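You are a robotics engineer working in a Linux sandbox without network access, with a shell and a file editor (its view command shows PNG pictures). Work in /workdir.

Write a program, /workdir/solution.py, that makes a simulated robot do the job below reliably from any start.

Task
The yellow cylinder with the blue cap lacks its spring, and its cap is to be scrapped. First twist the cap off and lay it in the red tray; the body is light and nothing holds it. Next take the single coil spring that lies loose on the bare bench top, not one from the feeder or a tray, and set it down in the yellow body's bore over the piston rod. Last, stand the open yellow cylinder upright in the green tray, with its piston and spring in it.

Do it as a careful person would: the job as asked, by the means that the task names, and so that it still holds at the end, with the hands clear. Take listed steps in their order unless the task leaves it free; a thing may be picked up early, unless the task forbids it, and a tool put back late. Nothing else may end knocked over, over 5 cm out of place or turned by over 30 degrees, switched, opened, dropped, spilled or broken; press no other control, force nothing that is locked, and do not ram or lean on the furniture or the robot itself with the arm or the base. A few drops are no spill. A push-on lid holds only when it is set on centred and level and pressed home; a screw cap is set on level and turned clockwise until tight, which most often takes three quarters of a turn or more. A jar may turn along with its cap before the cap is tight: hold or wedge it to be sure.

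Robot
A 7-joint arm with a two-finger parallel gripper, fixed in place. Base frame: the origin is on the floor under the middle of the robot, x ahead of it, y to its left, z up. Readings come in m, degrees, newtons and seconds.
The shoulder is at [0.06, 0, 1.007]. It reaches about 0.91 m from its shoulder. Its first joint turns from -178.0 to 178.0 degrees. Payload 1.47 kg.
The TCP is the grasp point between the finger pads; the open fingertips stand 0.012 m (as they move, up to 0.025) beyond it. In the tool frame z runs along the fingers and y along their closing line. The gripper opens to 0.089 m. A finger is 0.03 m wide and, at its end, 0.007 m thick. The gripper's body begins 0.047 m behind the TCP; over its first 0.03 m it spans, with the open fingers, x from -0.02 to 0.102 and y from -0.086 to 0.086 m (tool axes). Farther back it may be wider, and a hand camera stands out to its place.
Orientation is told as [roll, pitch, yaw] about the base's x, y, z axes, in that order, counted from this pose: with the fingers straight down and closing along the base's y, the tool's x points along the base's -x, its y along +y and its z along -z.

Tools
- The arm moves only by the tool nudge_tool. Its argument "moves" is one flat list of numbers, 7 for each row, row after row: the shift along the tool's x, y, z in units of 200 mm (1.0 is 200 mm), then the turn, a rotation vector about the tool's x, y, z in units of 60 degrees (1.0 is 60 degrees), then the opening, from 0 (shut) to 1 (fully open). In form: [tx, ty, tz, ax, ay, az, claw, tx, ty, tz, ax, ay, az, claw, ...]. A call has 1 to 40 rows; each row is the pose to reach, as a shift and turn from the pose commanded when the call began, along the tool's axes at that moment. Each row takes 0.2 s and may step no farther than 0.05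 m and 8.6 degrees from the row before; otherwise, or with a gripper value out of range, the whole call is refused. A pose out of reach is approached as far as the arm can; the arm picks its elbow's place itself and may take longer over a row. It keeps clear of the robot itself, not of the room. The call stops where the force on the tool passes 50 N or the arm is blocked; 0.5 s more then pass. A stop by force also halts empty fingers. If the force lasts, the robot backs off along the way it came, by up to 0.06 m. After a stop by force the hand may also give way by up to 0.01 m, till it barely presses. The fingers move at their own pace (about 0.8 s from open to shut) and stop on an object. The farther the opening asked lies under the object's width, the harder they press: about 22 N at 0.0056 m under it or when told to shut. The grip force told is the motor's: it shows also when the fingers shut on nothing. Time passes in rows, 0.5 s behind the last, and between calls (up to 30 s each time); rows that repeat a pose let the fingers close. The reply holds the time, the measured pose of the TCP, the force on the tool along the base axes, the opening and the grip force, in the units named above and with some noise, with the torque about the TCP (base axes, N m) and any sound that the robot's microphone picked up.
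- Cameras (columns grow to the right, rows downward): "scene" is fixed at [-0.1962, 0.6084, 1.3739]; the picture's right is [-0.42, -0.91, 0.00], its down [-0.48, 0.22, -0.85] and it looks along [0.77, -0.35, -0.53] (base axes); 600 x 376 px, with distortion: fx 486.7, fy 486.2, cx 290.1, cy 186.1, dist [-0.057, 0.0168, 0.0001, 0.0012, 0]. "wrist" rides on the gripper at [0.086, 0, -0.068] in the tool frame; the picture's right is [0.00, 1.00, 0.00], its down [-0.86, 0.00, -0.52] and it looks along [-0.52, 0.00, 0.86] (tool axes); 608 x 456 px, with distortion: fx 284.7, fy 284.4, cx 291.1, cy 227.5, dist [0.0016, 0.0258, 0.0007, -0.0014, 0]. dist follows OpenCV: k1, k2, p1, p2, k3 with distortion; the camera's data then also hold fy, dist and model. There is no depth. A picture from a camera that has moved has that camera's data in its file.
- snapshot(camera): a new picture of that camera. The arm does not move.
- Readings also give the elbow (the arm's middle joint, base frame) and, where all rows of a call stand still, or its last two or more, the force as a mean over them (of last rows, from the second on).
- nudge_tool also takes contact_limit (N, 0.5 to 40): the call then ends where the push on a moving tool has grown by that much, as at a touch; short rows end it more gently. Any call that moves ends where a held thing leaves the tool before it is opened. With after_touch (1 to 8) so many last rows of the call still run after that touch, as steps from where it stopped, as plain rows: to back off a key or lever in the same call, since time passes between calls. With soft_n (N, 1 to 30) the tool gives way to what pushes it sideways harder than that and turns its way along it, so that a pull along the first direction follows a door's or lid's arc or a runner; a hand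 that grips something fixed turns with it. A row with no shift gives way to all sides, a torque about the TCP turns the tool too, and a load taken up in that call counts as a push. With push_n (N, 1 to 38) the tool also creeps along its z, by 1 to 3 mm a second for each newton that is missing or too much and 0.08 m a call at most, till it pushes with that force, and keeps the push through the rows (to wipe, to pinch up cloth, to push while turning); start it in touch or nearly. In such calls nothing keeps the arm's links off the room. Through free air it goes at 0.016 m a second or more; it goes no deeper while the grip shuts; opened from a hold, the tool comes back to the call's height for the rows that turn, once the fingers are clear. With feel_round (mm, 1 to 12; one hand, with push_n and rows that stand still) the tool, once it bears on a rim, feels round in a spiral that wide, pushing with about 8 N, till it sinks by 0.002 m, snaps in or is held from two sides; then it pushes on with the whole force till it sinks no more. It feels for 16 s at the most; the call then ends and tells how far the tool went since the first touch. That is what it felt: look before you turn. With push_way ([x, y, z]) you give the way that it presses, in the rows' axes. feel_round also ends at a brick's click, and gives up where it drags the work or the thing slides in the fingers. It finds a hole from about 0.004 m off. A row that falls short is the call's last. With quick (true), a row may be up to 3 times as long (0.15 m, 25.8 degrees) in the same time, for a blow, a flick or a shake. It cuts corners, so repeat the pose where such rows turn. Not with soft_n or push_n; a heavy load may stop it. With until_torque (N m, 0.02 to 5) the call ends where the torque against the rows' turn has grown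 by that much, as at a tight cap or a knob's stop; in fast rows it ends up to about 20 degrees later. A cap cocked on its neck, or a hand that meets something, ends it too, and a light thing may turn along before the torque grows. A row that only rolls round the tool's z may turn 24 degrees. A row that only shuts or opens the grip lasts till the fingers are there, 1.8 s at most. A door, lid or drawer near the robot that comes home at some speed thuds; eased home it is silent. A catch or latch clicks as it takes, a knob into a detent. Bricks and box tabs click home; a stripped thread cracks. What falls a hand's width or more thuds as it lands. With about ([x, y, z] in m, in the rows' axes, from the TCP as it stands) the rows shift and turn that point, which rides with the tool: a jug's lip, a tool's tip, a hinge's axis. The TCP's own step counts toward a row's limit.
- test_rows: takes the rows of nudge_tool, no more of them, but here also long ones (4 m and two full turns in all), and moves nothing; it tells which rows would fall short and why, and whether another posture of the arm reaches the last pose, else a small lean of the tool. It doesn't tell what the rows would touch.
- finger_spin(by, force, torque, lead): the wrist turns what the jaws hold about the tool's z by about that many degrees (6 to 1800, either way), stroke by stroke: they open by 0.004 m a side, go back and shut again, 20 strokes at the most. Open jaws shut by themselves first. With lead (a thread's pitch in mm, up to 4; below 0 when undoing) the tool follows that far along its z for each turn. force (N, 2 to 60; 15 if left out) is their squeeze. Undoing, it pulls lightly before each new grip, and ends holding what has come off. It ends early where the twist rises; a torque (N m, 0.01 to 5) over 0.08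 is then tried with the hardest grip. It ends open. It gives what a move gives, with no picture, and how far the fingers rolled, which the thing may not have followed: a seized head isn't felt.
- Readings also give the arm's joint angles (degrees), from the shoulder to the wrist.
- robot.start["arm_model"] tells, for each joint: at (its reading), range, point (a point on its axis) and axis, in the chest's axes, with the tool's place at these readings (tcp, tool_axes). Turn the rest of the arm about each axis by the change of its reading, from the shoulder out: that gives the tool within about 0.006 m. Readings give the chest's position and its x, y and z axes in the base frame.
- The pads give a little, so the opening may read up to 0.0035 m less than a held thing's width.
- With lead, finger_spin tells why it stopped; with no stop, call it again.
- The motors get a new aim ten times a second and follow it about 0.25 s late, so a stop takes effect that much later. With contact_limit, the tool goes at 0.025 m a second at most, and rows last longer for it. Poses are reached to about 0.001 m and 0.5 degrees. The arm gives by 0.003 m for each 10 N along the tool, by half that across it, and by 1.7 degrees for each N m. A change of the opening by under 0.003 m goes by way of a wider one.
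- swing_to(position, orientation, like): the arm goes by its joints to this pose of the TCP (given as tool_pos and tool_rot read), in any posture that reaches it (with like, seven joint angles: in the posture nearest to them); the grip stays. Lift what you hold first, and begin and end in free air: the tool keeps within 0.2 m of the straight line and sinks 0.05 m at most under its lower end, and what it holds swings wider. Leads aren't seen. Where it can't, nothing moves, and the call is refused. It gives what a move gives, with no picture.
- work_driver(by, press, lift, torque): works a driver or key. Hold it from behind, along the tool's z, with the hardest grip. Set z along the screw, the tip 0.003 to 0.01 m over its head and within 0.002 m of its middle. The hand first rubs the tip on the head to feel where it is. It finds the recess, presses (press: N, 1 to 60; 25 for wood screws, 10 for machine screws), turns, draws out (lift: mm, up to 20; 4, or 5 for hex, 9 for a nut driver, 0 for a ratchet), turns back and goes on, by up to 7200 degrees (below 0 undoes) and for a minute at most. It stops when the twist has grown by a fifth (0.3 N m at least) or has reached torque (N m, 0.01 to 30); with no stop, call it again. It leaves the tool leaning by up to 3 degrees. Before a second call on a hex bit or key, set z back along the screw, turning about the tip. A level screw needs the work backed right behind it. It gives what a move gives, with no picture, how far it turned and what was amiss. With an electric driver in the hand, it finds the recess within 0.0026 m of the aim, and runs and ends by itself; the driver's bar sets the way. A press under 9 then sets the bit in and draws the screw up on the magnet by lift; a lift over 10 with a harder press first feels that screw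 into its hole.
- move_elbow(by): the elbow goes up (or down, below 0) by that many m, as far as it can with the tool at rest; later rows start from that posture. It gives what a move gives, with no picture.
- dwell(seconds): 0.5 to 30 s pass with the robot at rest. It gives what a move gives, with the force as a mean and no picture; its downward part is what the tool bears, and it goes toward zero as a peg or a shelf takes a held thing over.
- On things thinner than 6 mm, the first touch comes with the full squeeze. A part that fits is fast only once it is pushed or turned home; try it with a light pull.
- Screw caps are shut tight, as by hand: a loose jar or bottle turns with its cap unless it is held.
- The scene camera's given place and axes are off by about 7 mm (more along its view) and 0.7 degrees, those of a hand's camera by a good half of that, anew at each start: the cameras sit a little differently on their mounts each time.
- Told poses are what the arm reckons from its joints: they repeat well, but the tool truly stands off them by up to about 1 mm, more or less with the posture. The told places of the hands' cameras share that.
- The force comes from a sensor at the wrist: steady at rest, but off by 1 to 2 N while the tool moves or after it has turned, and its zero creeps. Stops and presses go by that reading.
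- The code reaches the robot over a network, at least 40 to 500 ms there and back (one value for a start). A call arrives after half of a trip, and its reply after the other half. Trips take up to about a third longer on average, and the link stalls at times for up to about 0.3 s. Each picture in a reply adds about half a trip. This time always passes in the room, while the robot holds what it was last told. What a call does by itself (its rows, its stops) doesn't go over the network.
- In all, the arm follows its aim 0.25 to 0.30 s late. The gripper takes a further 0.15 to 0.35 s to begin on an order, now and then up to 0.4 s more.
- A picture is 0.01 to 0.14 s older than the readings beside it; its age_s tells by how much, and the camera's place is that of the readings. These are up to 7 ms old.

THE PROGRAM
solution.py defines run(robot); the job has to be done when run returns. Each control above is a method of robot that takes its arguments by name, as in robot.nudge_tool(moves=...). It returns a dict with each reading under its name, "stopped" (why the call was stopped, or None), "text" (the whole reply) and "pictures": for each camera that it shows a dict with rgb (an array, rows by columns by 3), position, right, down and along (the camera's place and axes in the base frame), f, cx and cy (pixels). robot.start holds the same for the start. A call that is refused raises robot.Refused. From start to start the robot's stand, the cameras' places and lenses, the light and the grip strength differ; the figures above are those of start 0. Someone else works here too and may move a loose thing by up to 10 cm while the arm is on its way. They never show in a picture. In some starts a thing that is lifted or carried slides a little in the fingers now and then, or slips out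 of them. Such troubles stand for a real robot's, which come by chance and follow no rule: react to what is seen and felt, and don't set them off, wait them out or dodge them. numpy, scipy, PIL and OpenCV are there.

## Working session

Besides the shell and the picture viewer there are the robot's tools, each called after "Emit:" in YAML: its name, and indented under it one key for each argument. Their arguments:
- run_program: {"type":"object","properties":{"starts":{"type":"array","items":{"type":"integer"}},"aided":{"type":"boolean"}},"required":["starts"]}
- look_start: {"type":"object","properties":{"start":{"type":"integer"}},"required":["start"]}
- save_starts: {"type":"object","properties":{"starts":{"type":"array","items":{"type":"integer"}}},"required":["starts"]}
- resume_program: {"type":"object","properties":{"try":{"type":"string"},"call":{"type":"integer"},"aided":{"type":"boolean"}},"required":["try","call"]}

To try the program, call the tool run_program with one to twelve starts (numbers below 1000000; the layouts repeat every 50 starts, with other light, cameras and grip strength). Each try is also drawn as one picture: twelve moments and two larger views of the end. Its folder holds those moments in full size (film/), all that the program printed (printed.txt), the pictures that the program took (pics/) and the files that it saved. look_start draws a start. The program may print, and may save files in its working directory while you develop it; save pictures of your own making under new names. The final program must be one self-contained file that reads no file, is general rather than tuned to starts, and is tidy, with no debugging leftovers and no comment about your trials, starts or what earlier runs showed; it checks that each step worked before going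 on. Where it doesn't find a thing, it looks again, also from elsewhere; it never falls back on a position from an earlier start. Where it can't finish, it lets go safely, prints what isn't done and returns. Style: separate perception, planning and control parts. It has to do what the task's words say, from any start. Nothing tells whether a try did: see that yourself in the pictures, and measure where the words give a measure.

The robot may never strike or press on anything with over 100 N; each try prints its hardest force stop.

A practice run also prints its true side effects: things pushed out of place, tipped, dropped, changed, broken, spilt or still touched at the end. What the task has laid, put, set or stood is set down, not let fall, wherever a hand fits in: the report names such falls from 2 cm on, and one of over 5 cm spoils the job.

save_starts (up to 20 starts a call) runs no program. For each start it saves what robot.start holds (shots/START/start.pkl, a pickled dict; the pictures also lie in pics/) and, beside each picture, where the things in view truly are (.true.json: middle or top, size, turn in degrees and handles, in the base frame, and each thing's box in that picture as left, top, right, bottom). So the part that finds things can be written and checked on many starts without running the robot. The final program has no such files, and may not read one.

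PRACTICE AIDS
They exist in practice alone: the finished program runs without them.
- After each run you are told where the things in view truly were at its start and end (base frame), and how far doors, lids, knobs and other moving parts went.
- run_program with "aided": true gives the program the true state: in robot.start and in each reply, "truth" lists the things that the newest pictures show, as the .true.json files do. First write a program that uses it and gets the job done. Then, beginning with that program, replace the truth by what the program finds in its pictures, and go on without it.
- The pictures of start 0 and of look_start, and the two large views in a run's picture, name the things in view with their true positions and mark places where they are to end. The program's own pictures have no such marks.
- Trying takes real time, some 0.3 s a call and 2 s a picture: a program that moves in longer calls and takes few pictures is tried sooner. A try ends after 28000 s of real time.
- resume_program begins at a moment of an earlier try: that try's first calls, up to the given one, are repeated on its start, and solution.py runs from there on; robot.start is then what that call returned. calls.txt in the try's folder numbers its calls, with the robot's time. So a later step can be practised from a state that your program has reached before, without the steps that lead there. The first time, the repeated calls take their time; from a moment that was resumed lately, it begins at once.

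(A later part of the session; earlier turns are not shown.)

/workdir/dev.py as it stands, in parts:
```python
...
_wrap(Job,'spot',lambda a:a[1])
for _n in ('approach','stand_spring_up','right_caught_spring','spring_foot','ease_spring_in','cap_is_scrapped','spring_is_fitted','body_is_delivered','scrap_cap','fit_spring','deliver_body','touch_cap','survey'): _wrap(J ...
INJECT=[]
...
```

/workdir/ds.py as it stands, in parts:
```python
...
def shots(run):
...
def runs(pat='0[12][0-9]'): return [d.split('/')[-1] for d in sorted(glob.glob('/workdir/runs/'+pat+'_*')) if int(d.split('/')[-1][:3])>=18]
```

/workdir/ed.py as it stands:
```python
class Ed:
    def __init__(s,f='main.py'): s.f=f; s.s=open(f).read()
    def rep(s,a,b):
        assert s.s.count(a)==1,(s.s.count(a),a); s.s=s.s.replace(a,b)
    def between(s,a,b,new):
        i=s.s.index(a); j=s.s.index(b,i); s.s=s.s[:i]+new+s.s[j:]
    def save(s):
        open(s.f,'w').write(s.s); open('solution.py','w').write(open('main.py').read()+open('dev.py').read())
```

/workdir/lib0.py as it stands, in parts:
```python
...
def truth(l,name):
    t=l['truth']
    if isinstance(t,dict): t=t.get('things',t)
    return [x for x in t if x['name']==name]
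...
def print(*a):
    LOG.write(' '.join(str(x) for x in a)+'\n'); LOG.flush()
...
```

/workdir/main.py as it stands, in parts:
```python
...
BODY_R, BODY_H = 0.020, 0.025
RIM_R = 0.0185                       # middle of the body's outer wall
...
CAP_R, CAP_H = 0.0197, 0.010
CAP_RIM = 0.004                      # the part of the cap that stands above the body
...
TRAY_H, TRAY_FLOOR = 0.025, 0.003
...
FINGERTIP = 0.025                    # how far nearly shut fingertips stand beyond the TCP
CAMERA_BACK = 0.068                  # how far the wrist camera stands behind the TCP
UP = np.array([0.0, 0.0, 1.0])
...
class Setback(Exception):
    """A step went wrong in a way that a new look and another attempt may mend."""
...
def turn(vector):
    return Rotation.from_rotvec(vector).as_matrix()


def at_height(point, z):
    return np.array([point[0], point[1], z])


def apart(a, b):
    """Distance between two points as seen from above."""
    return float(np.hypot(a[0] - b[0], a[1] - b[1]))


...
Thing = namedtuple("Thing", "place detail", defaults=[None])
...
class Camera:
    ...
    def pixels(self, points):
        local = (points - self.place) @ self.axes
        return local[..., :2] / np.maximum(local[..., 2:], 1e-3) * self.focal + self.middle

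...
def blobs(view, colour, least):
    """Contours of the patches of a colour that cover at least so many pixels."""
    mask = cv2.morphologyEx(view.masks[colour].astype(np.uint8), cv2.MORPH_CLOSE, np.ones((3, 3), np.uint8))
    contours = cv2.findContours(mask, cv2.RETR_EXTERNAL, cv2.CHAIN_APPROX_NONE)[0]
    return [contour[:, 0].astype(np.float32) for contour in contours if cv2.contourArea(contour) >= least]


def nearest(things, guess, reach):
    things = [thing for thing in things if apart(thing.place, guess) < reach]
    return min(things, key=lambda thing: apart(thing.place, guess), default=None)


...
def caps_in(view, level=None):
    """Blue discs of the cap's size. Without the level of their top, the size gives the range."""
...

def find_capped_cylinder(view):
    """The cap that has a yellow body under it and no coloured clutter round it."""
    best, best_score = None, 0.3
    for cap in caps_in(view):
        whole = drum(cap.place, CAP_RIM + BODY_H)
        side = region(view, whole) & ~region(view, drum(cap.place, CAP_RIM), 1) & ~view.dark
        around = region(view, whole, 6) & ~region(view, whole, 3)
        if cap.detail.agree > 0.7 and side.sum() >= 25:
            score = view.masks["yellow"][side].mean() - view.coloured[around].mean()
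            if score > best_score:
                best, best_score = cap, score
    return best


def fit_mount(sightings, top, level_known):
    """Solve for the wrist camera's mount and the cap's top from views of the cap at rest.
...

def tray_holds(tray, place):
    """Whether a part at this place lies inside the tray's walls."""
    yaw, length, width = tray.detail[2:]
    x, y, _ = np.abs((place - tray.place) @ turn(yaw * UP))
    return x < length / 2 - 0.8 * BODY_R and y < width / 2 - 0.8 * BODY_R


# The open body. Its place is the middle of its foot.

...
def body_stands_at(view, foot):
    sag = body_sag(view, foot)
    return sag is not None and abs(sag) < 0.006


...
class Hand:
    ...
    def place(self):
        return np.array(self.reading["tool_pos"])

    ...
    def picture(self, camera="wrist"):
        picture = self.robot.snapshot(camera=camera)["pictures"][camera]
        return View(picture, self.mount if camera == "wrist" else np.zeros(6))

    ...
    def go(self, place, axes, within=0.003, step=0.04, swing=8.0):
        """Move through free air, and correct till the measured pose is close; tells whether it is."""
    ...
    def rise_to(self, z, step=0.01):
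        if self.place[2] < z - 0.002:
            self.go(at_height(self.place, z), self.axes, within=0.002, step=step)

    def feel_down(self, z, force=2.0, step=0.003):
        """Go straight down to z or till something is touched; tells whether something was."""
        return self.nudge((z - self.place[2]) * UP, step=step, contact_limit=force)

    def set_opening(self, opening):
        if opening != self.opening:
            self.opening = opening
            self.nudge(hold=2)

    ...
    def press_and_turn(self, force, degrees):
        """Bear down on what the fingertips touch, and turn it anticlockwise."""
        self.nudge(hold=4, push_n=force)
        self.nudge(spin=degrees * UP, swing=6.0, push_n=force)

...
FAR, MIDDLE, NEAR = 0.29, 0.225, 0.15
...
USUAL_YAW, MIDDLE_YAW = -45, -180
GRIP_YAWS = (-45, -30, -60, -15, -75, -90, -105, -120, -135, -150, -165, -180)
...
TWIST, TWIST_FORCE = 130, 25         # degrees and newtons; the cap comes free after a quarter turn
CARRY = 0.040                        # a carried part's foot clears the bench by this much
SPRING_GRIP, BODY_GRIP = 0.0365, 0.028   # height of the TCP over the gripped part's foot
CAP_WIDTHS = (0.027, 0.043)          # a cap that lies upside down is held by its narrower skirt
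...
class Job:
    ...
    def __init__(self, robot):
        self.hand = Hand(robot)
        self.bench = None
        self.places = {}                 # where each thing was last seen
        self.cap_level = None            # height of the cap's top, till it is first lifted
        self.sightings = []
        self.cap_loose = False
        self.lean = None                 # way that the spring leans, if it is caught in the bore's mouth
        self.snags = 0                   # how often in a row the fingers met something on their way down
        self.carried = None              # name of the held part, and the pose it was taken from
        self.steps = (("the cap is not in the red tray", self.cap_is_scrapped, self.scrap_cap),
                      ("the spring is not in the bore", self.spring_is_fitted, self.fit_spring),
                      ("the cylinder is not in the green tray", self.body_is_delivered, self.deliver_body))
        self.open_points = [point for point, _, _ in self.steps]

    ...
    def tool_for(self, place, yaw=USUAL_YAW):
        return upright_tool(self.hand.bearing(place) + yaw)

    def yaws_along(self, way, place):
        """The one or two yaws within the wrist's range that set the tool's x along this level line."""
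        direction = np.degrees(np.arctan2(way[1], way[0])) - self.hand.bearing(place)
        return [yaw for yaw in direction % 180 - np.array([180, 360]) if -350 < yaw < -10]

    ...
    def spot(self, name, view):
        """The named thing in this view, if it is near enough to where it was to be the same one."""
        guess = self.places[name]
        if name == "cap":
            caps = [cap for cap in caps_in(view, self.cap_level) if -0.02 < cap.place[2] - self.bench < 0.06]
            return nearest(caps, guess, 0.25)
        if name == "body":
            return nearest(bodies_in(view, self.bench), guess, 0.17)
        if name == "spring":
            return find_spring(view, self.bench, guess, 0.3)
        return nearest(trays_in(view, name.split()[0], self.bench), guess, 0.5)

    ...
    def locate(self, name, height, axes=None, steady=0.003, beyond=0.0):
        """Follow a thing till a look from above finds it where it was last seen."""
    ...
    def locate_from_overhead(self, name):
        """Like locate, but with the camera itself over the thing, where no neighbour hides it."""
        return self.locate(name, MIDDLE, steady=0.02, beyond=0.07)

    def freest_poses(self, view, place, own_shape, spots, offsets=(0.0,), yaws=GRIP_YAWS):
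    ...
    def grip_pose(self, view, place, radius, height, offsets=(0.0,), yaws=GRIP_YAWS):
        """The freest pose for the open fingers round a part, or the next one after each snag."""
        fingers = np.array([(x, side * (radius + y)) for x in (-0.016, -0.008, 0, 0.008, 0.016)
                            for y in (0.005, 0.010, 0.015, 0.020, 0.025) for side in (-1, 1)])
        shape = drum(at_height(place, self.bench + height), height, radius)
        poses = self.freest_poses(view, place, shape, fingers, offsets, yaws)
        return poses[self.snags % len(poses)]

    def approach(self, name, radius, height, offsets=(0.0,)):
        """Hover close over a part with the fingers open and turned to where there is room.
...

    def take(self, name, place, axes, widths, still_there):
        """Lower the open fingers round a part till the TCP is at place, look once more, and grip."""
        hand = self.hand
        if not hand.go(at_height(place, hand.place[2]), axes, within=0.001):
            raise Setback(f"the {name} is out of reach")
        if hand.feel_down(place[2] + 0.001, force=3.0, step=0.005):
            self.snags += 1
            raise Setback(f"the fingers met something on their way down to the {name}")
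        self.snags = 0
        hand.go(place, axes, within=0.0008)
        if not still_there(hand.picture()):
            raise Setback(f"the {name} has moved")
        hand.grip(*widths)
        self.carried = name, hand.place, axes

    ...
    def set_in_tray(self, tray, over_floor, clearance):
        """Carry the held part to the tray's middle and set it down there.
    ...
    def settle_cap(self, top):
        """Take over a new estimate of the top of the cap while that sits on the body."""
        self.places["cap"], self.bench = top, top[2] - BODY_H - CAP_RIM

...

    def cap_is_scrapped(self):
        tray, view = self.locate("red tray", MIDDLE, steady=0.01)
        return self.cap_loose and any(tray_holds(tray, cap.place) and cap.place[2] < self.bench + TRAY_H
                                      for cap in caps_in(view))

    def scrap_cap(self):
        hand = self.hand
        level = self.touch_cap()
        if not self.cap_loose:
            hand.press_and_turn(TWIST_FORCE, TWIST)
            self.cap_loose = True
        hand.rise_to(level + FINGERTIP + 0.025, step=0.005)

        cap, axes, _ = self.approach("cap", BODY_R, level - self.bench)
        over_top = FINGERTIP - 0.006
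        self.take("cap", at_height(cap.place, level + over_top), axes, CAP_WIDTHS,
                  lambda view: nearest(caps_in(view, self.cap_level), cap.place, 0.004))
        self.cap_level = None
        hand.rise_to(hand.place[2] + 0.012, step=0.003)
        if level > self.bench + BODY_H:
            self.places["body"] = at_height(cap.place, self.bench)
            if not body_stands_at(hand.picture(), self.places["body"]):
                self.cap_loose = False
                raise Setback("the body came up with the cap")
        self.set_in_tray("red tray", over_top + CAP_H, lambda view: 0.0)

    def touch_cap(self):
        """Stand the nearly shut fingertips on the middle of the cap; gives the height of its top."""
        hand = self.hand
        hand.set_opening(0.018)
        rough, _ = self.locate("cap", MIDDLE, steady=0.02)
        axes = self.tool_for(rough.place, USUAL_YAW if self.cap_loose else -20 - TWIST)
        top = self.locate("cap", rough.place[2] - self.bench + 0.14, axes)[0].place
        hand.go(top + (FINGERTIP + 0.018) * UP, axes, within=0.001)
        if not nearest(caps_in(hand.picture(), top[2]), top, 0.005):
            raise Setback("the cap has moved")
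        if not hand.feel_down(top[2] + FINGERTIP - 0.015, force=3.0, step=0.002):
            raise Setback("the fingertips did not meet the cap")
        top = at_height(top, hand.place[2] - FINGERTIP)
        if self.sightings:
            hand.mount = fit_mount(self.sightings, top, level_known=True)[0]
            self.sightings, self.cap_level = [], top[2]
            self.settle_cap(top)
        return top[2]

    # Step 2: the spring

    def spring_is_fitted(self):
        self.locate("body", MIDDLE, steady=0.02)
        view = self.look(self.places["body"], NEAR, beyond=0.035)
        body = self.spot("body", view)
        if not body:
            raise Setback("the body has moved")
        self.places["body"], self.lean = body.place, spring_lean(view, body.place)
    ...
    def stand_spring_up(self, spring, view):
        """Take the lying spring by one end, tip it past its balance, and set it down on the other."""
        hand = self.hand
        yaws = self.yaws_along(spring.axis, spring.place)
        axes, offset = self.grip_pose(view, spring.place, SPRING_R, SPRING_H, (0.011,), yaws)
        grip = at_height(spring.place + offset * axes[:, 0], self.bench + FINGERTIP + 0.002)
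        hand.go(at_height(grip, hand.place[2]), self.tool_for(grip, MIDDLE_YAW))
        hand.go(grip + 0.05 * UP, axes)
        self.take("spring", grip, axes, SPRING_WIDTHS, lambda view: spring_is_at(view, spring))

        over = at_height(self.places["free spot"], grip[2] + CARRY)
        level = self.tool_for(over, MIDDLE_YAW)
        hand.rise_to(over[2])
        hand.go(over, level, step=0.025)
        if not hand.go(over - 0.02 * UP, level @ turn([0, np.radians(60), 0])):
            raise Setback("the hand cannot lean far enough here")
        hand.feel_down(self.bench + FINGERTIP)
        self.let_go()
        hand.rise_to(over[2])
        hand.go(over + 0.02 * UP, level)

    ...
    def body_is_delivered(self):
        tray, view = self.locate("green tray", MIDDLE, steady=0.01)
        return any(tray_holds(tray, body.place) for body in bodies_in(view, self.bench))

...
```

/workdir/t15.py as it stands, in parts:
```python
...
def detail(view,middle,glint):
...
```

View /workdir/v/cap.png

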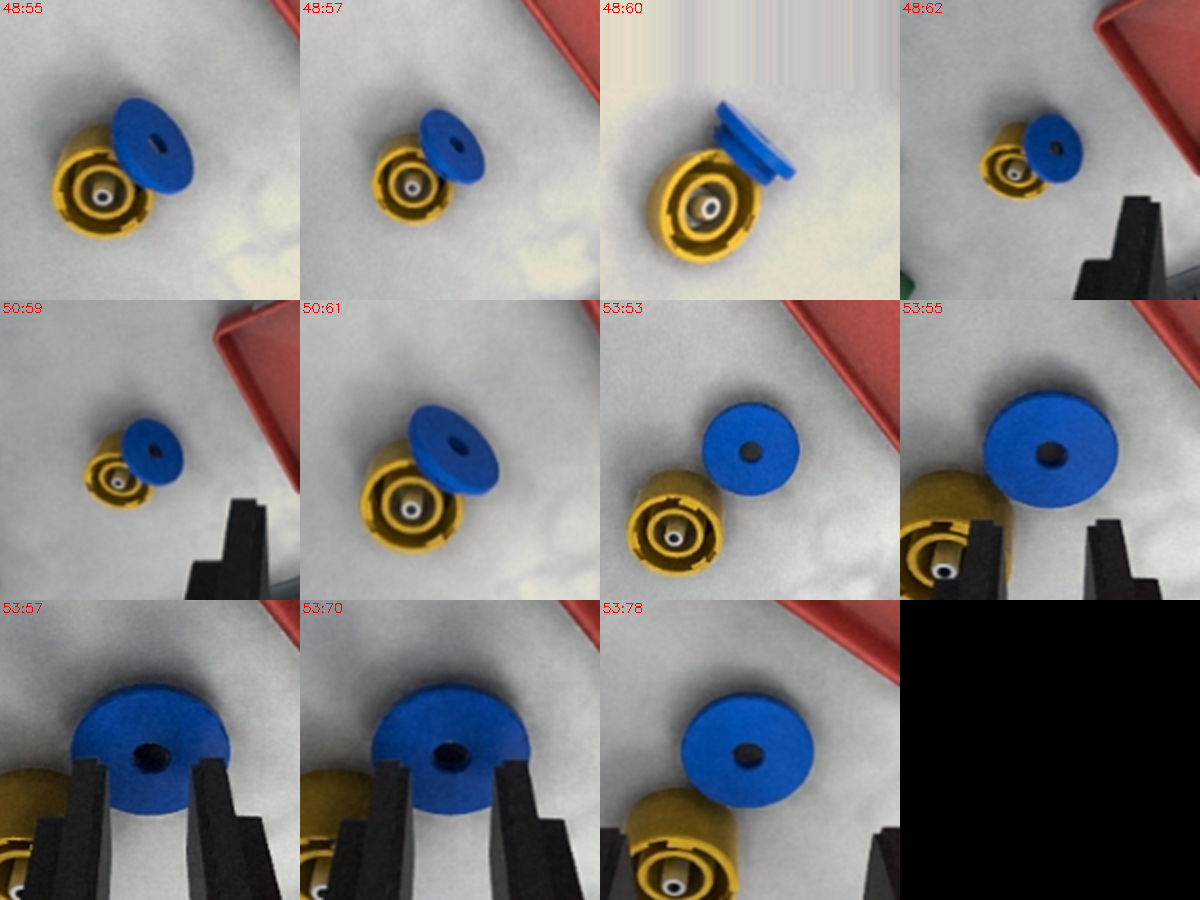

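```bash
cd /workdir
cat > e7.py <<'E'
from ed import Ed
e=Ed()
e.rep('''def find_capped_cylinder(view):''','''def loose_caps_in(view):
    """Blue patches, taken for caps at whatever tilt: their length gives the range.

    Seen from overhead, the detail is the line along which a tilted cap slopes; None for a flat one.
    """
    for blob in blobs(view, "blue", 40):
        rays = view.rays(blob)
        rays /= np.linalg.norm(rays, axis=1, keepdims=True)
        middle = rays.mean(0)
        along, across = np.linalg.svd(rays - middle, full_matrices=False)[2][:2]
        length, width = np.ptp(rays @ along), np.ptp(rays @ across)
        yield Thing(view.place + middle * 2 * CAP_R / length, across if width < 0.92 * length else None)


def find_capped_cylinder(view):''')
e.between('def tray_holds(','# The open body','''def tray_holds(tray, place, margin):
    """Whether this place lies within the tray, at least margin from its outside."""
    yaw, length, width = tray.detail[2:]
    x, y, _ = np.abs((place - tray.place) @ turn(yaw * UP))
    return x < length / 2 - margin and y < width / 2 - margin


''')
e.rep('tray_holds(tray, body.place) for','tray_holds(tray, body.place, 0.8 * BODY_R) for')
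e.rep('''        self.cap_level = None            # height of the cap's top, till it is first lifted
''','''        self.cap_level = None            # height of the cap's top while it sits on the body
''')
e.rep('''        self.cap_loose = False
        self.lean''','''        self.cap_loose = self.cap_lifted = False
        self.lean''')
e.rep('''            caps = [cap for cap in caps_in(view, self.cap_level) if -0.02 < cap.place[2] - self.bench < 0.06]
            return nearest(caps, guess, 0.25)
''','''            caps = loose_caps_in(view) if self.cap_lifted else caps_in(view, self.cap_level)
            return nearest([cap for cap in caps if -0.02 < cap.place[2] - self.bench < 0.06], guess, 0.2)
''')
e.rep('''        return self.locate(name, MIDDLE, steady=0.02, beyond=0.07)
''','''        return self.locate(name, MIDDLE, self.tool_for(self.places[name], -90), steady=0.02, beyond=0.07)
''')
e.between('    def cap_is_scrapped(self):','    # Step 2','''    def cap_is_scrapped(self):
        tray, view = self.locate("red tray", MIDDLE, steady=0.01)
        return self.cap_lifted and any(tray_holds(tray, cap.place, 0.006) and abs(cap.place[2] - self.bench) < TRAY_H
                                       for cap in loose_caps_in(view))

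    def scrap_cap(self):
        hand = self.hand
        over_foot = self.take_fallen_cap() if self.cap_lifted else self.take_mounted_cap()
        self.cap_lifted = True
        hand.rise_to(hand.place[2] + 0.012, step=0.003)
        if apart(hand.place, self.places["body"]) < 0.005 and not body_stands_at(hand.picture(), self.places["body"]):
            self.cap_loose = self.cap_lifted = False
            raise Setback("the body came up with the cap")
        self.set_in_tray("red tray", over_foot, lambda view: 0.0)

    def take_mounted_cap(self):
        """Twist the cap free and grip its rim; gives the TCP's height over its foot.

        The fingertips bear down on the cap as they turn it, so that the bench holds the body.
        """
        hand = self.hand
        self.touch_cap()
        if not self.cap_loose:
            hand.press_and_turn(TWIST_FORCE, TWIST)
            self.cap_loose = True
        hand.rise_to(self.cap_level + FINGERTIP + 0.025, step=0.005)
        cap, axes, _ = self.approach("cap", BODY_R, BODY_H + CAP_RIM)
        self.places["body"] = at_height(cap.place, self.bench)
        self.take("cap", cap.place + (CAP_GRIP - CAP_H) * UP, axes, CAP_WIDTHS,
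                  lambda view: nearest(caps_in(view, self.cap_level), cap.place, 0.004))
        return CAP_GRIP

    def touch_cap(self):
        """Stand the nearly shut fingertips on the middle of the cap, which gives its true height."""
        hand = self.hand
        hand.set_opening(0.018)
        rough, _ = self.locate("cap", MIDDLE, steady=0.02)
        axes = self.tool_for(rough.place, USUAL_YAW if self.cap_loose else -20 - TWIST)
        top = self.locate("cap", rough.place[2] - self.bench + 0.14, axes)[0].place
        hand.go(top + (FINGERTIP + 0.018) * UP, axes, within=0.001)
        if not nearest(caps_in(hand.picture(), top[2]), top, 0.005):
            raise Setback("the cap has moved")
        if not hand.feel_down(top[2] + FINGERTIP - 0.015, force=3.0, step=0.002):
            raise Setback("the fingertips did not meet the cap")
        self.cap_level = hand.place[2] - FINGERTIP
        if self.sightings:
            top = at_height(top, self.cap_level)
            hand.mount = fit_mount(self.sightings, top, level_known=True)[0]
            self.sightings = []
            self.settle_cap(top)

    def take_fallen_cap(self):
        """Grip the cap across its level diameter, however it lies; gives the TCP's height over its foot."""
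        hand = self.hand
        hand.set_opening(2 * CAP_R + 0.012)
        cap, view = self.locate_from_overhead("cap")
        leaning = cap.detail is not None
        yaws = self.yaws_along(cap.detail, cap.place) if leaning else GRIP_YAWS
        axes, offset = self.grip_pose(view, cap.place, CAP_R, CAP_H, (0.0, 0.006, -0.006, 0.012, -0.012), yaws)
        on_body = apart(cap.place, self.places["body"]) < RIM_R
        ground = self.bench + (BODY_H if on_body else TRAY_FLOOR * leaning)
        self.hover(cap.place, axes)
        self.take("cap", at_height(cap.place + offset * axes[:, 0], ground + FINGERTIP), axes, CAP_WIDTHS,
                  lambda view: nearest(loose_caps_in(view), cap.place, 0.012))
        return FINGERTIP + (0.004 if on_body else TRAY_FLOOR * leaning)

''')
e.rep('SPRING_GRIP, BODY_GRIP = 0.0365, 0.028   # height','CAP_GRIP, SPRING_GRIP, BODY_GRIP = 0.029, 0.0365, 0.028   # height')
e.rep('''    def take(self, name''','''    def hover(self, place, axes):
        """Come down close over place, and turn to any axes by way of the middle of the wrist's range."""
        hand = self.hand
        hand.go(at_height(place, hand.place[2]), self.tool_for(place, MIDDLE_YAW), within=0.01)
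        hand.go(at_height(place, self.bench + NEAR - CAMERA_BACK), axes)

    def take(self, name''')
e.rep('''        hand.go(at_height(grip, hand.place[2]), self.tool_for(grip, MIDDLE_YAW))
        hand.go(grip + 0.05 * UP, axes)
''','''        self.hover(grip, axes)
''')
e.save()
d=Ed('dev.py')
d.rep("'approach','stand_spring_up',","'approach','take_fallen_cap','stand_spring_up',")
open('dev.py','w').write(d.s)
E
PYTHONPATH=. python3 e7.py; cat > t30.py <<'E'
from ds import *
np.set_printoptions(precision=1,suppress=True)
E=[]
for run in runs('02[57]'):
    for s in shots(run):
        t=s.truth.get('cap')
        if t is None or s.n<46 or s.n>100 or 'wrist' not in s.file or s.pos is None or t[2]>0.812: continue
        v=s.view(); c=M.nearest(M.loose_caps_in(v),t,0.05)
        if not c: continue
        px=v.pixels(t)
        if not (40<px[0]<560 and 35<px[1]<300): continue
        E.append((float(s.tilt['cap']),v.place[2]-s.bench,M.apart(v.place,t),*(1000*(c.place-t)),c.detail is not None,s.w))
E=np.array(E)
for name,m in (('flat',E[:,0]<10),('upside',E[:,0]>170),('lean',(E[:,0]>20)&(E[:,0]<160))):
    for hn,h in (('high',E[:,1]>0.19),('low',(E[:,1]<0.12)&(E[:,7]>0.045))):
        A=E[m&h]
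        if len(A): print(name,hn,len(A),'xy',np.percentile(np.hypot(A[:,3],A[:,4]),[50,90,100]),'z',np.percentile(A[:,5],[0,10,50,90,100]),'tilted',A[A[:,2]<0.05,6])
E
python3 t30.py
```

```text
flat high 11 xy [1.2 3.1 3.6] z [-3.7 -3.6 -2.1  0.8  1.1] tilted [0. 0.]
flat low 1 xy [2.1 2.1 2.1] z [2.5 2.5 2.5 2.5 2.5] tilted []
upside high 16 xy [2.3 6.8 7.3] z [-13.9 -11.7  -9.4  -4.4  -2.2] tilted [0. 0. 0.]
upside low 2 xy [0.6 0.6 0.6] z [-3.2 -3.2 -2.9 -2.6 -2.5] tilted []
lean high 45 xy [ 4.4  8.2 11.3] z [-19.7 -16.5 -11.9  -5.   -4. ] tilted []
```

```bash
cd /workdir && ls && wc -l main.py dev.py && sed -n 1,520p main.py
```

```text
cands.pkl
cands2.pkl
crop.py
dev.py
ds.py
e1.py
e2.py
e3.py
e4.py
e5.py
e6.py
e7.py
ed.py
exp1.py
exp2.py
exp3.py
exp4.py
exp5.py
exp6.py
lg.sh
lib0.py
log.txt
lv.sh
main.py
mk.sh
mont.py
mounts.pkl
pics
runs
shots
sm.py
solution.py
src
start0
summ.py
summ2.py
t1.py
t10.py
t11.py
t12.py
t13.py
t14.py
t15.py
t16.py
t17.py
t18.py
t19.py
t2.py
t20.py
t21.py
t22.out
t22.py
t23.py
t24.py
t25.py
t26.py
t27.py
t28.py
t29.py
t3.py
t30.py
t4.py
t5.py
t6.py
t7.py
t8.py
t9.py
v
 1186 main.py
   97 dev.py
 1283 total
"""Rework a cylinder: scrap its cap, fit the loose spring, stand it in the green tray.

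Perception turns pictures into poses. Control moves the arm and the gripper. Planning looks,
does the next step that is still open, and checks it. Lengths are in metres and points in the
base frame unless said otherwise.
"""
from collections import namedtuple
from functools import cached_property

import cv2
import numpy as np
from scipy import ndimage, optimize
from scipy.spatial.transform import Rotation

# The parts. Heights count from the part's foot.
BODY_R, BODY_H = 0.020, 0.025
RIM_R = 0.0185                       # middle of the body's outer wall
BORE_WALL_R, BORE_H = 0.0105, 0.0217  # middle and top of the wall round the bore
CAP_R, CAP_H = 0.0197, 0.010
CAP_RIM = 0.004                      # the part of the cap that stands above the body
SPRING_R, SPRING_H = 0.00865, 0.017
WIRE_R = 0.00815
ROD_H = 0.026
SEATED_TOP = 0.0234                  # top coil of a spring that sits in the bore
TRAY_H, TRAY_FLOOR = 0.025, 0.003

# The hand.
FULL_OPENING = 0.089
FINGERTIP = 0.025                    # how far nearly shut fingertips stand beyond the TCP
CAMERA_BACK = 0.068                  # how far the wrist camera stands behind the TCP

UP = np.array([0.0, 0.0, 1.0])
NOTHING = np.zeros(3)
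ANGLES = np.linspace(0, 2 * np.pi, 48, endpoint=False)
CIRCLE = np.stack([np.cos(ANGLES), np.sin(ANGLES), 0 * ANGLES], axis=1)


class Setback(Exception):
    """A step went wrong in a way that a new look and another attempt may mend."""


class Unfinished(Exception):
    """The job cannot be finished."""


def turn(vector):
    return Rotation.from_rotvec(vector).as_matrix()


def at_height(point, z):
    return np.array([point[0], point[1], z])


def apart(a, b):
    """Distance between two points as seen from above."""
    return float(np.hypot(a[0] - b[0], a[1] - b[1]))


# ---------------------------------------------------------------------------------------------
# Perception
# ---------------------------------------------------------------------------------------------

COLOUR_LEVELS = {"blue": 0.40, "yellow": 0.25, "red": 0.28, "green": 0.16}
HIDDEN_BY = {"blue": (), "yellow": ("blue",), "red": ("blue", "yellow"), "green": ("blue", "yellow")}

SPRING_MATCH = 0.35                  # from close by, other fine detail matches the wire less well

Fit = namedtuple("Fit", "pose edges seen agree")
Thing = namedtuple("Thing", "place detail", defaults=[None])
Spring = namedtuple("Spring", "place axis match")


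class Camera:
    """Pinhole geometry of one picture; mount is a shift and a turn that correct its given pose."""

    def __init__(self, picture, mount):
        self.picture = picture
        self.focal = np.array([picture["f"], picture.get("fy", picture["f"])])
        self.middle = np.array([picture["cx"], picture["cy"]])
        axes = np.array([picture["right"], picture["down"], picture["along"]], float).T
        self.place = np.array(picture["position"], float) + axes @ mount[:3]
        self.axes = axes @ turn(mount[3:])

    def pixels(self, points):
        local = (points - self.place) @ self.axes
        return local[..., :2] / np.maximum(local[..., 2:], 1e-3) * self.focal + self.middle

    def rays(self, pixels):
        flat = (np.asarray(pixels, float) - self.middle) / self.focal
        return np.concatenate([flat, np.ones_like(flat[..., :1])], axis=-1) @ self.axes.T

    def on_level(self, pixels, z):
        rays = self.rays(pixels)
        return self.place + rays * (z - self.place[2]) / np.minimum(rays[..., 2:], -1e-3)


class View(Camera):
    """An undistorted, white-balanced picture with the maps that the finders work on."""

    def __init__(self, picture, mount):
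        super().__init__(picture, mount)
        rgb = np.asarray(picture["rgb"], np.float32)
        rows, columns = rgb.shape[:2]
        lens = np.diag([*self.focal, 1.0])
        lens[:2, 2] = self.middle
        distortion = np.array(picture.get("dist", np.zeros(5)), float)
        x, y = cv2.initUndistortRectifyMap(lens, distortion, None, lens, (columns, rows), cv2.CV_32FC1)
        rgb = np.maximum(cv2.remap(rgb, x, y, cv2.INTER_CUBIC, borderMode=cv2.BORDER_REPLICATE), 0)
        self.inside = ndimage.binary_erosion((x > 0) & (x < columns - 1) & (y > 0) & (y < rows - 1), iterations=2)

        top = rgb.max(2)
        pale = (top - rgb.min(2) < 0.4 * top) & (top < 250)
        pale &= top >= np.median(top[pale])
        self.rgb = rgb / np.median(rgb[pale], axis=0)
        self.grey = self.rgb.mean(2)

        r, g, b = cv2.split(cv2.GaussianBlur(self.rgb, (0, 0), 0.7))
        top = np.maximum(np.maximum(r, g), b)
        self.chroma = {"blue": b - (r + g) / 2, "yellow": (r + g) / 2 - b,
                       "red": r - (g + b) / 2, "green": g - (r + b) / 2}
        excess = {"blue": b - np.maximum(r, g), "yellow": np.minimum(r, g) - b - np.abs(r - g) / 2,
                  "red": r - np.maximum(g, b) - np.abs(g - b) / 2, "green": g - np.maximum(r, b)}
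        self.masks = {name: excess[name] > level * (top + 0.05) for name, level in COLOUR_LEVELS.items()}
        self.coloured = self.any_of(COLOUR_LEVELS)
        self.dark = ndimage.binary_opening((top < 0.42) & ~self.coloured, iterations=2)

    def any_of(self, colours):
        return np.any([np.zeros_like(self.inside)] + [self.masks[name] for name in colours], axis=0)

    def at(self, image, points):
        """Values of a map where these points appear."""
        return sample(image, self.pixels(points))

    @cached_property
    def levels(self):
        """Logarithmic brightness, split into its coarse part and its fine detail."""
        level = np.clip(90 * np.log(self.grey / 0.15 + 1), 0, 255)
        coarse = cv2.medianBlur(level.astype(np.uint8), 9)
        return coarse / 90, (level - coarse) / 90

    @cached_property
    def bends(self):
        """Second derivatives (xx, xy, yy) of the fine detail: wires show in them, plain edges hardly."""
        return [ndimage.gaussian_filter(self.levels[1], 0.8, order=order) for order in ((0, 2), (1, 1), (2, 0))]

    @cached_property
    def plain(self):
        """Pixels well clear of coloured things, of the fingers and of the picture's border."""
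        return ~ndimage.binary_dilation(self.coloured | self.dark | ~self.inside, iterations=3)

    @cached_property
    def texture(self):
        """Amount of fine detail, as a multiple of the camera's grain on a smooth surface."""
        xx, xy, yy = self.bends
        amount = cv2.GaussianBlur(np.sqrt(np.hypot(xx - yy, 2 * xy)), (0, 0), 2)
        return amount / max(np.percentile(amount[self.plain], 40), 0.04)

    @cached_property
    def bare(self):
        """Pixels that look like bare bench top."""
        return self.plain & (self.texture < 1.5) & (self.grey > 0.55)

    @cached_property
    def wiry(self):
        """Colourless pixels that do not look like bare bench top."""
        return self.plain & ~self.bare

    @cached_property
    def bench_top(self):
        """Pixels within the bench's edges: the hull of the large, bright areas that have no step in them."""
        labels, count = ndimage.label(self.plain & (ndimage.gaussian_gradient_magnitude(self.levels[0], 1.5) < 0.012))
        size = np.bincount(labels.ravel(), minlength=count + 1)
        bright = np.bincount(labels[self.grey > 0.92], minlength=count + 1)
        rows, columns = np.nonzero(((bright > 0.2 * size) & (size > 1500))[labels] & (labels > 0))
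        mask = np.zeros(labels.shape, np.uint8)
        if len(rows):
            cv2.fillConvexPoly(mask, cv2.convexHull(np.int32(np.stack([columns, rows], axis=1))), 1)
        return mask > 0


def sample(image, pixels):
    image = image.astype(np.float32, copy=False)
    return ndimage.map_coordinates(image, [pixels[..., 1], pixels[..., 0]], order=1, mode="nearest")


def blobs(view, colour, least):
    """Contours of the patches of a colour that cover at least so many pixels."""
    mask = cv2.morphologyEx(view.masks[colour].astype(np.uint8), cv2.MORPH_CLOSE, np.ones((3, 3), np.uint8))
    contours = cv2.findContours(mask, cv2.RETR_EXTERNAL, cv2.CHAIN_APPROX_NONE)[0]
    return [contour[:, 0].astype(np.float32) for contour in contours if cv2.contourArea(contour) >= least]


def nearest(things, guess, reach):
    things = [thing for thing in things if apart(thing.place, guess) < reach]
    return min(things, key=lambda thing: apart(thing.place, guess), default=None)


def best_on_grid(score, span, step, rounds):
    """The shift in a plane that scores best, from a grid that is made finer round by round."""
    shift, count = np.zeros(2), round(span / step)
    for _ in range(rounds):
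        line = np.arange(-count, count + 1) * step
        shifts = shift + np.stack(np.meshgrid(line, line), axis=-1).reshape(-1, 2)
        scores = score(shifts)
        shift, count, step = shifts[np.argmax(scores)], 2, step / 2
    return shift, scores.max()


# Outlines: convex shapes are given as points, and fitted to the borders of a colour.

def drum(top, height, radius=BODY_R):
    rim = top + radius * CIRCLE
    return np.vstack([rim, rim - height * UP])


def tray_corners(pose, bench):
    x, y, yaw, length, width = pose
    signs = np.array([[1, 1, 0], [-1, 1, 0], [-1, -1, 0], [1, -1, 0]])
    foot = (signs * [length / 2, width / 2, 0]) @ turn(yaw * UP).T + [x, y, bench]
    return np.vstack([foot, foot + TRAY_H * UP])


def outline(camera, points):
    """Corners, outward normals and side lengths of the shape's outline in the picture."""
    pixels = camera.pixels(points)
    corners = pixels[cv2.convexHull(pixels.astype(np.float32), returnPoints=False)[:, 0]]
    sides = np.roll(corners, -1, axis=0) - corners
    lengths = np.linalg.norm(sides, axis=1) + 1e-9
    return corners, np.stack([sides[:, 1], -sides[:, 0]], axis=1) / lengths[:, None], lengths


def off_outline(camera, points, pixels):
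    """How far these pixels lie outside the shape's outline."""
    corners, normals, _ = outline(camera, points)
    return (pixels @ normals.T - (corners * normals).sum(1)).max(1)


def region(view, points, margin=0):
    mask = np.zeros(view.grey.shape, np.uint8)
    corners = np.clip(outline(view, points)[0], -5000, 5000)
    cv2.fillConvexPoly(mask, np.round(corners * 16).astype(np.int32), 1, shift=4)
    return ndimage.binary_dilation(mask, iterations=margin) if margin else mask > 0


def find_edges(view, colour, points, reach, count=90):
    """Look across the outline at count places for the colour's border, up to reach pixels off.

    Gives the border pixels found, and at how many of the places nothing hid the outline.
    """
    corners, normals, lengths = outline(view, points)
    ends = np.cumsum(lengths)
    along = (np.arange(count) + 0.5) * ends[-1] / count
    side = np.searchsorted(ends, along)
    normals = normals[side]
    spots = corners[side] + (along - ends[side] + lengths[side])[:, None] * normals[:, ::-1] * [-1, 1]
    steps = np.arange(-reach - 0.5, reach + 0.6, 0.5)

    def across(image, offset):
        return sample(image, spots[:, None] + (steps[:, None] + offset) * normals[:, None])

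    fall = across(view.chroma[colour], -1) - across(view.chroma[colour], 1)
    border = (across(view.masks[colour], -2.5) > 0.5) & (across(view.masks[colour], 2.5) < 0.5)
    rows, best = np.arange(count), 1 + np.argmax((fall * border)[:, 1:-1], axis=1)
    before, peak, after = fall[rows, best - 1], fall[rows, best], fall[rows, best + 1]
    between = np.clip((before - after) / (2 * np.minimum(before + after - 2 * peak, -1e-6)), -1, 1)
    edges = spots + (steps[best] + 0.5 * between)[:, None] * normals

    hidden = view.dark | ~view.inside | view.any_of(HIDDEN_BY[colour])
    clear = sample(hidden, spots + 3 * normals) < 0.1
    found = clear & (sample(hidden, edges + 3 * normals) < 0.1) & border[rows, best] & (peak > 0.04)
    return edges[found], int(clear.sum()), count


def fit_outline(view, colour, shape, pose, unit=0.001, reaches=(12, 5, 2.5)):
    """Adjust pose till shape(pose) matches a patch of the colour; None where there is none."""
    pose = np.array(pose, float)
    for reach in reaches:
        edges, clear, count = find_edges(view, colour, shape(pose), reach)
        if len(edges) < 12:
            return None

        def misses(change):
            return np.append(off_outline(view, shape(pose + change * unit), edges), 0.02 * change)

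        pose = pose + unit * optimize.least_squares(
            misses, np.zeros(len(pose)), loss="cauchy", f_scale=reach / 5, max_nfev=25, ftol=1e-4).x
    close = np.abs(off_outline(view, shape(pose), edges)) < 1.5
    return Fit(pose, edges[close], seen=clear / count, agree=close.sum() / clear)


# The cap. Its place is the middle of its top.

def caps_in(view, level=None):
    """Blue discs of the cap's size. Without the level of their top, the size gives the range."""
    for blob in blobs(view, "blue", 40):
        middle, radius = cv2.minEnclosingCircle(blob)
        if level is None:
            top = view.place + view.rays(middle) * view.focal[0] * CAP_R / (radius + 0.5)
            fit = fit_outline(view, "blue", lambda p: drum(p, CAP_RIM, CAP_R), top, reaches=(8, 4, 2))
        else:
            top = view.on_level(middle, level)
            fit = fit_outline(view, "blue", lambda p: drum(at_height(p, level), CAP_RIM, CAP_R), top[:2])
        if fit and fit.seen > 0.5 and fit.agree > 0.45:
            yield Thing(fit.pose if level is None else at_height(fit.pose, level), fit)


def loose_caps_in(view):
    """Blue patches, taken for caps at whatever tilt: their length gives the range.

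    Seen from overhead, the detail is the line along which a tilted cap slopes; None for a flat one.
    """
    for blob in blobs(view, "blue", 40):
        rays = view.rays(blob)
        rays /= np.linalg.norm(rays, axis=1, keepdims=True)
        middle = rays.mean(0)
        along, across = np.linalg.svd(rays - middle, full_matrices=False)[2][:2]
        length, width = np.ptp(rays @ along), np.ptp(rays @ across)
        yield Thing(view.place + middle * 2 * CAP_R / length, across if width < 0.92 * length else None)


def find_capped_cylinder(view):
    """The cap that has a yellow body under it and no coloured clutter round it."""
    best, best_score = None, 0.3
    for cap in caps_in(view):
        whole = drum(cap.place, CAP_RIM + BODY_H)
        side = region(view, whole) & ~region(view, drum(cap.place, CAP_RIM), 1) & ~view.dark
        around = region(view, whole, 6) & ~region(view, whole, 3)
        if cap.detail.agree > 0.7 and side.sum() >= 25:
            score = view.masks["yellow"][side].mean() - view.coloured[around].mean()
            if score > best_score:
                best, best_score = cap, score
    return best


def fit_mount(sightings, top, level_known):
    """Solve for the wrist camera's mount and the cap's top from views of the cap at rest.

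    Sightings are pairs of a picture and the cap's border pixels in it. Also gives the misfit of
    the worst view, in pixels.
    """
    spread = np.array([0.004] * 3 + [0.007] * 3 + [1, 1, 1e-5 if level_known else 1, 0.0003])

    def misses(x):
        shape = drum(top + x[6:9], CAP_RIM, CAP_R + x[9])
        return [off_outline(Camera(picture, x[:6]), shape, edges) for picture, edges in sightings]

    x = 1e-3 * optimize.least_squares(
        lambda y: np.concatenate(misses(1e-3 * y) + [3e-3 * y / spread]), np.zeros(10), ftol=1e-6).x
    return x[:6], top + x[6:9], max(np.sqrt(np.mean(miss ** 2)) for miss in misses(x))


# The trays. Their place is the middle of their foot.

def trays_in(view, colour, bench):
    for blob in blobs(view, colour, 600):
        ground = view.on_level(cv2.convexHull(blob)[:, 0], bench + 0.7 * TRAY_H)[:, :2]
        (x, y), size, angle = cv2.minAreaRect(ground.astype(np.float32))
        if min(size) < 0.04 or max(size) > 0.25:
            continue
        fit = fit_outline(view, colour, lambda p: tray_corners(p, bench), [x, y, np.radians(angle), *size],
                          unit=np.array([0.001, 0.001, 0.01, 0.001, 0.001]))
        if fit and fit.agree > 0.6:
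            within = region(view, tray_corners(fit.pose, bench)) & view.inside & ~view.dark
            if view.any_of((colour,) + HIDDEN_BY[colour])[within].mean() > 0.9:
                yield Thing(at_height(fit.pose, bench), fit.pose)


def tray_holds(tray, place, margin):
    """Whether this place lies within the tray, at least margin from its outside."""
    yaw, length, width = tray.detail[2:]
    x, y, _ = np.abs((place - tray.place) @ turn(yaw * UP))
    return x < length / 2 - margin and y < width / 2 - margin


# The open body. Its place is the middle of its foot.

def fit_body(view, foot, span):
    """Match the two bright rings on top of the upright, open body within span of foot."""
    def score(shifts):
        feet = foot + np.pad(shifts, ((0, 0), (0, 1)))[:, None]
        total = 0
        for radius, height in ((RIM_R, BODY_H), (BORE_WALL_R, BORE_H)):
            inner, crest, outer = (np.maximum(0, view.at(view.chroma["yellow"], feet + height * UP + r * CIRCLE))
                                   for r in (radius - 0.0022, radius, radius + 0.0022))
            total += (crest - np.maximum(inner, outer)).mean(1) / (np.percentile(crest, 80, axis=1) + 0.25)
        return total / 2

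    shift, match = best_on_grid(score, span, 0.001, rounds=4)
    return Thing(foot + [*shift, 0], match) if match > 0.04 else None


def bodies_in(view, bench):
    for blob in blobs(view, "yellow", 200):
        middle = view.on_level(cv2.minEnclosingCircle(blob)[0], bench + 0.7 * BODY_H)
        in_tray = view.at(view.any_of(("red", "green")), middle + 1.6 * BODY_R * CIRCLE).mean() > 0.5
        body = fit_body(view, at_height(middle, bench + TRAY_FLOOR * in_tray), 0.012)
        if body:
            yield body


def body_sag(view, foot):
    """How far below foot the yellow reaches on the side that faces the camera; None without yellow."""
    facing = CIRCLE[np.argsort(CIRCLE @ (foot - view.place))[:7]]
    drops = np.arange(-0.02, 0.03, 0.0005)
    side = foot + BODY_R * facing - drops[:, None, None] * UP
    yellow = view.at(view.masks["yellow"], side).mean(1) > 0.5
    return drops[yellow].max() if yellow.any() else None


def body_stands_at(view, foot):
    sag = body_sag(view, foot)
    return sag is not None and abs(sag) < 0.006


def wire_round_bore(view, foot, height, *radii):
    """Pale wire at each angle round the open body's axis, as a share of the body's brightness."""
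    light = np.median(view.at(view.rgb.max(2), foot + BORE_H * UP + BORE_WALL_R * CIRCLE))
    pale = np.mean([view.at(view.rgb.min(2), foot + height * UP + radius * CIRCLE) for radius in radii], axis=0)
    return ndimage.uniform_filter1d(pale, 7, mode="wrap") / light


def spring_lean(view, foot):
    """Which way a spring leans that is caught in the bore's mouth; None with no wire outside the bore."""
    if wire_round_bore(view, foot, BORE_H, 0.0125, 0.014).max() < 0.15:
        return None
    way = wire_round_bore(view, foot, ROD_H + 0.004, 0.012, 0.013, 0.014, 0.015) @ CIRCLE
    return way / np.linalg.norm(way)


def spring_is_seated(view, foot):
    """Whether pale wire runs round the inside of the bore, and none shows outside it."""
    coil = wire_round_bore(view, foot, SEATED_TOP, WIRE_R)
    return np.percentile(coil, 20) > 0.17 and spring_lean(view, foot) is None


# The spring. Its place is its middle.

def helix(phase):
    """The spring's wire, about its middle: five turns, of which the first and last lie flat."""
    turns = np.linspace(0, 5, 141)
    angle = 2 * np.pi * turns + phase
    z = np.interp(turns, [0, 0.75, 4.25, 5], [-0.0081, -0.0078, 0.0078, 0.0081])
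    return np.stack([WIRE_R * np.cos(angle), WIRE_R * np.sin(angle), z], axis=-1)


def wire_match(view, wires):
    """How well thin lines in the picture, dark or bright, follow each wire."""
    pixels = view.pixels(wires)
    way = np.gradient(pixels, axis=-2)
    dx, dy = np.moveaxis(way / (np.linalg.norm(way, axis=-1, keepdims=True) + 1e-9), -1, 0)
    xx, xy, yy = (sample(bend, pixels) for bend in view.bends)
    along = xx * dx * dx + 2 * xy * dx * dy + yy * dy * dy
    return (np.sqrt(np.abs(xx + yy - along)) - np.sqrt(np.abs(along))).mean(-1)


def fit_spring(view, middle, span, axis=UP):
    """Match the wire of a spring with an upright or level axis, shifted on the level by up to span.

    The match is given as a share of the contrast there, which keeps it apart from the blur.
    """
    axes = turn(np.cross(UP, axis) * np.pi / 2)
    fits = []
    for phase in ANGLES[::4]:
        wire = middle + helix(phase) @ axes.T
        fits.append(best_on_grid(
            lambda shifts: wire_match(view, wire + np.pad(shifts, ((0, 0), (0, 1)))[:, None]),
            span, 0.0006, rounds=3))
    shift, match = max(fits, key=lambda fit: fit[1])
    middle = middle + [*shift, 0]
    contrast = np.sqrt(np.abs(view.at(view.bends[0] + view.bends[2], middle + helix(0) @ axes.T))).mean()
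    return Spring(middle, axis, match / max(contrast, 0.15))


def spring_is_at(view, spring):
    again = fit_spring(view, spring.place, 0.005, spring.axis)
    return again.match > SPRING_MATCH and apart(again.place, spring.place) < 0.004


def rings(middle, *radii):
    """Level circles round middle, with radii in multiples of the spring's."""
    return middle + np.vstack([radius * SPRING_R * CIRCLE for radius in radii])


def wiry_spots(view, bench):
    """Middles of the patches of fine detail that have the spring's size and bare bench round them."""
    level = bench + SPRING_H / 2
    radius = view.focal[0] * SPRING_R / (view.place[2] - level)
    patchy = cv2.GaussianBlur(np.minimum(view.texture, 3) * view.plain, (0, 0), 0.6 * radius)
    peaks = (patchy == ndimage.maximum_filter(patchy, int(2 * radius) + 1)) & (patchy > 1.4) & view.bench_top
    harmless = view.bare | ndimage.binary_dilation(view.coloured, iterations=4)
    for middle in view.on_level(np.argwhere(peaks)[:, ::-1], level):
        around = rings(middle, 2.2, 2.7, 3.2)
        if (view.at(view.wiry, rings(middle, 0.6, 0.9)).mean() > 0.35
                and view.at(view.bare, around).mean() > 0.3 and view.at(harmless, around).mean() > 0.5):
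            yield middle


def standing_out(view, middle):
    """How many times more fine detail there is on a spring at this place than anywhere next to it."""
    texture = view.texture * view.plain
    around = np.percentile(view.at(texture, rings(middle, 2.2, 2.7, 3.2)), 95)
    return view.at(texture, rings(middle, 0.9)).mean() / max(around, 1.0)


def find_spring(view, bench, guess, reach):
    """The likeliest spring, standing or lying, on the bare bench top within reach of guess."""
    spots = [spot for spot in wiry_spots(view, bench) if apart(spot, guess) < reach]
    spots.sort(key=lambda spot: apart(spot, guess) - 0.1 * standing_out(view, spot))
    best, best_score = None, -np.inf
    for spot in [at_height(guess, bench + SPRING_H / 2)] + spots[:6]:
        spring = fit_spring(view, spot, 0.006)
        if spring.match < SPRING_MATCH and standing_out(view, spot) > 1.8:
            lying = max((fit_spring(view, spot, 0.003, axis) for axis in CIRCLE[:24]), key=lambda fit: fit.match)
            if lying.match > spring.match + 0.1:
                spring = lying
        likeness = spring.match + 0.1 * min(standing_out(view, spring.place), 2.5)
        score = likeness - 0.5 * apart(spring.place, guess)
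        if view.at(view.wiry, rings(spring.place, 0.9)).mean() > 0.45 and likeness > 0.44 and score > best_score:
            best, best_score = spring, score
    return best
```

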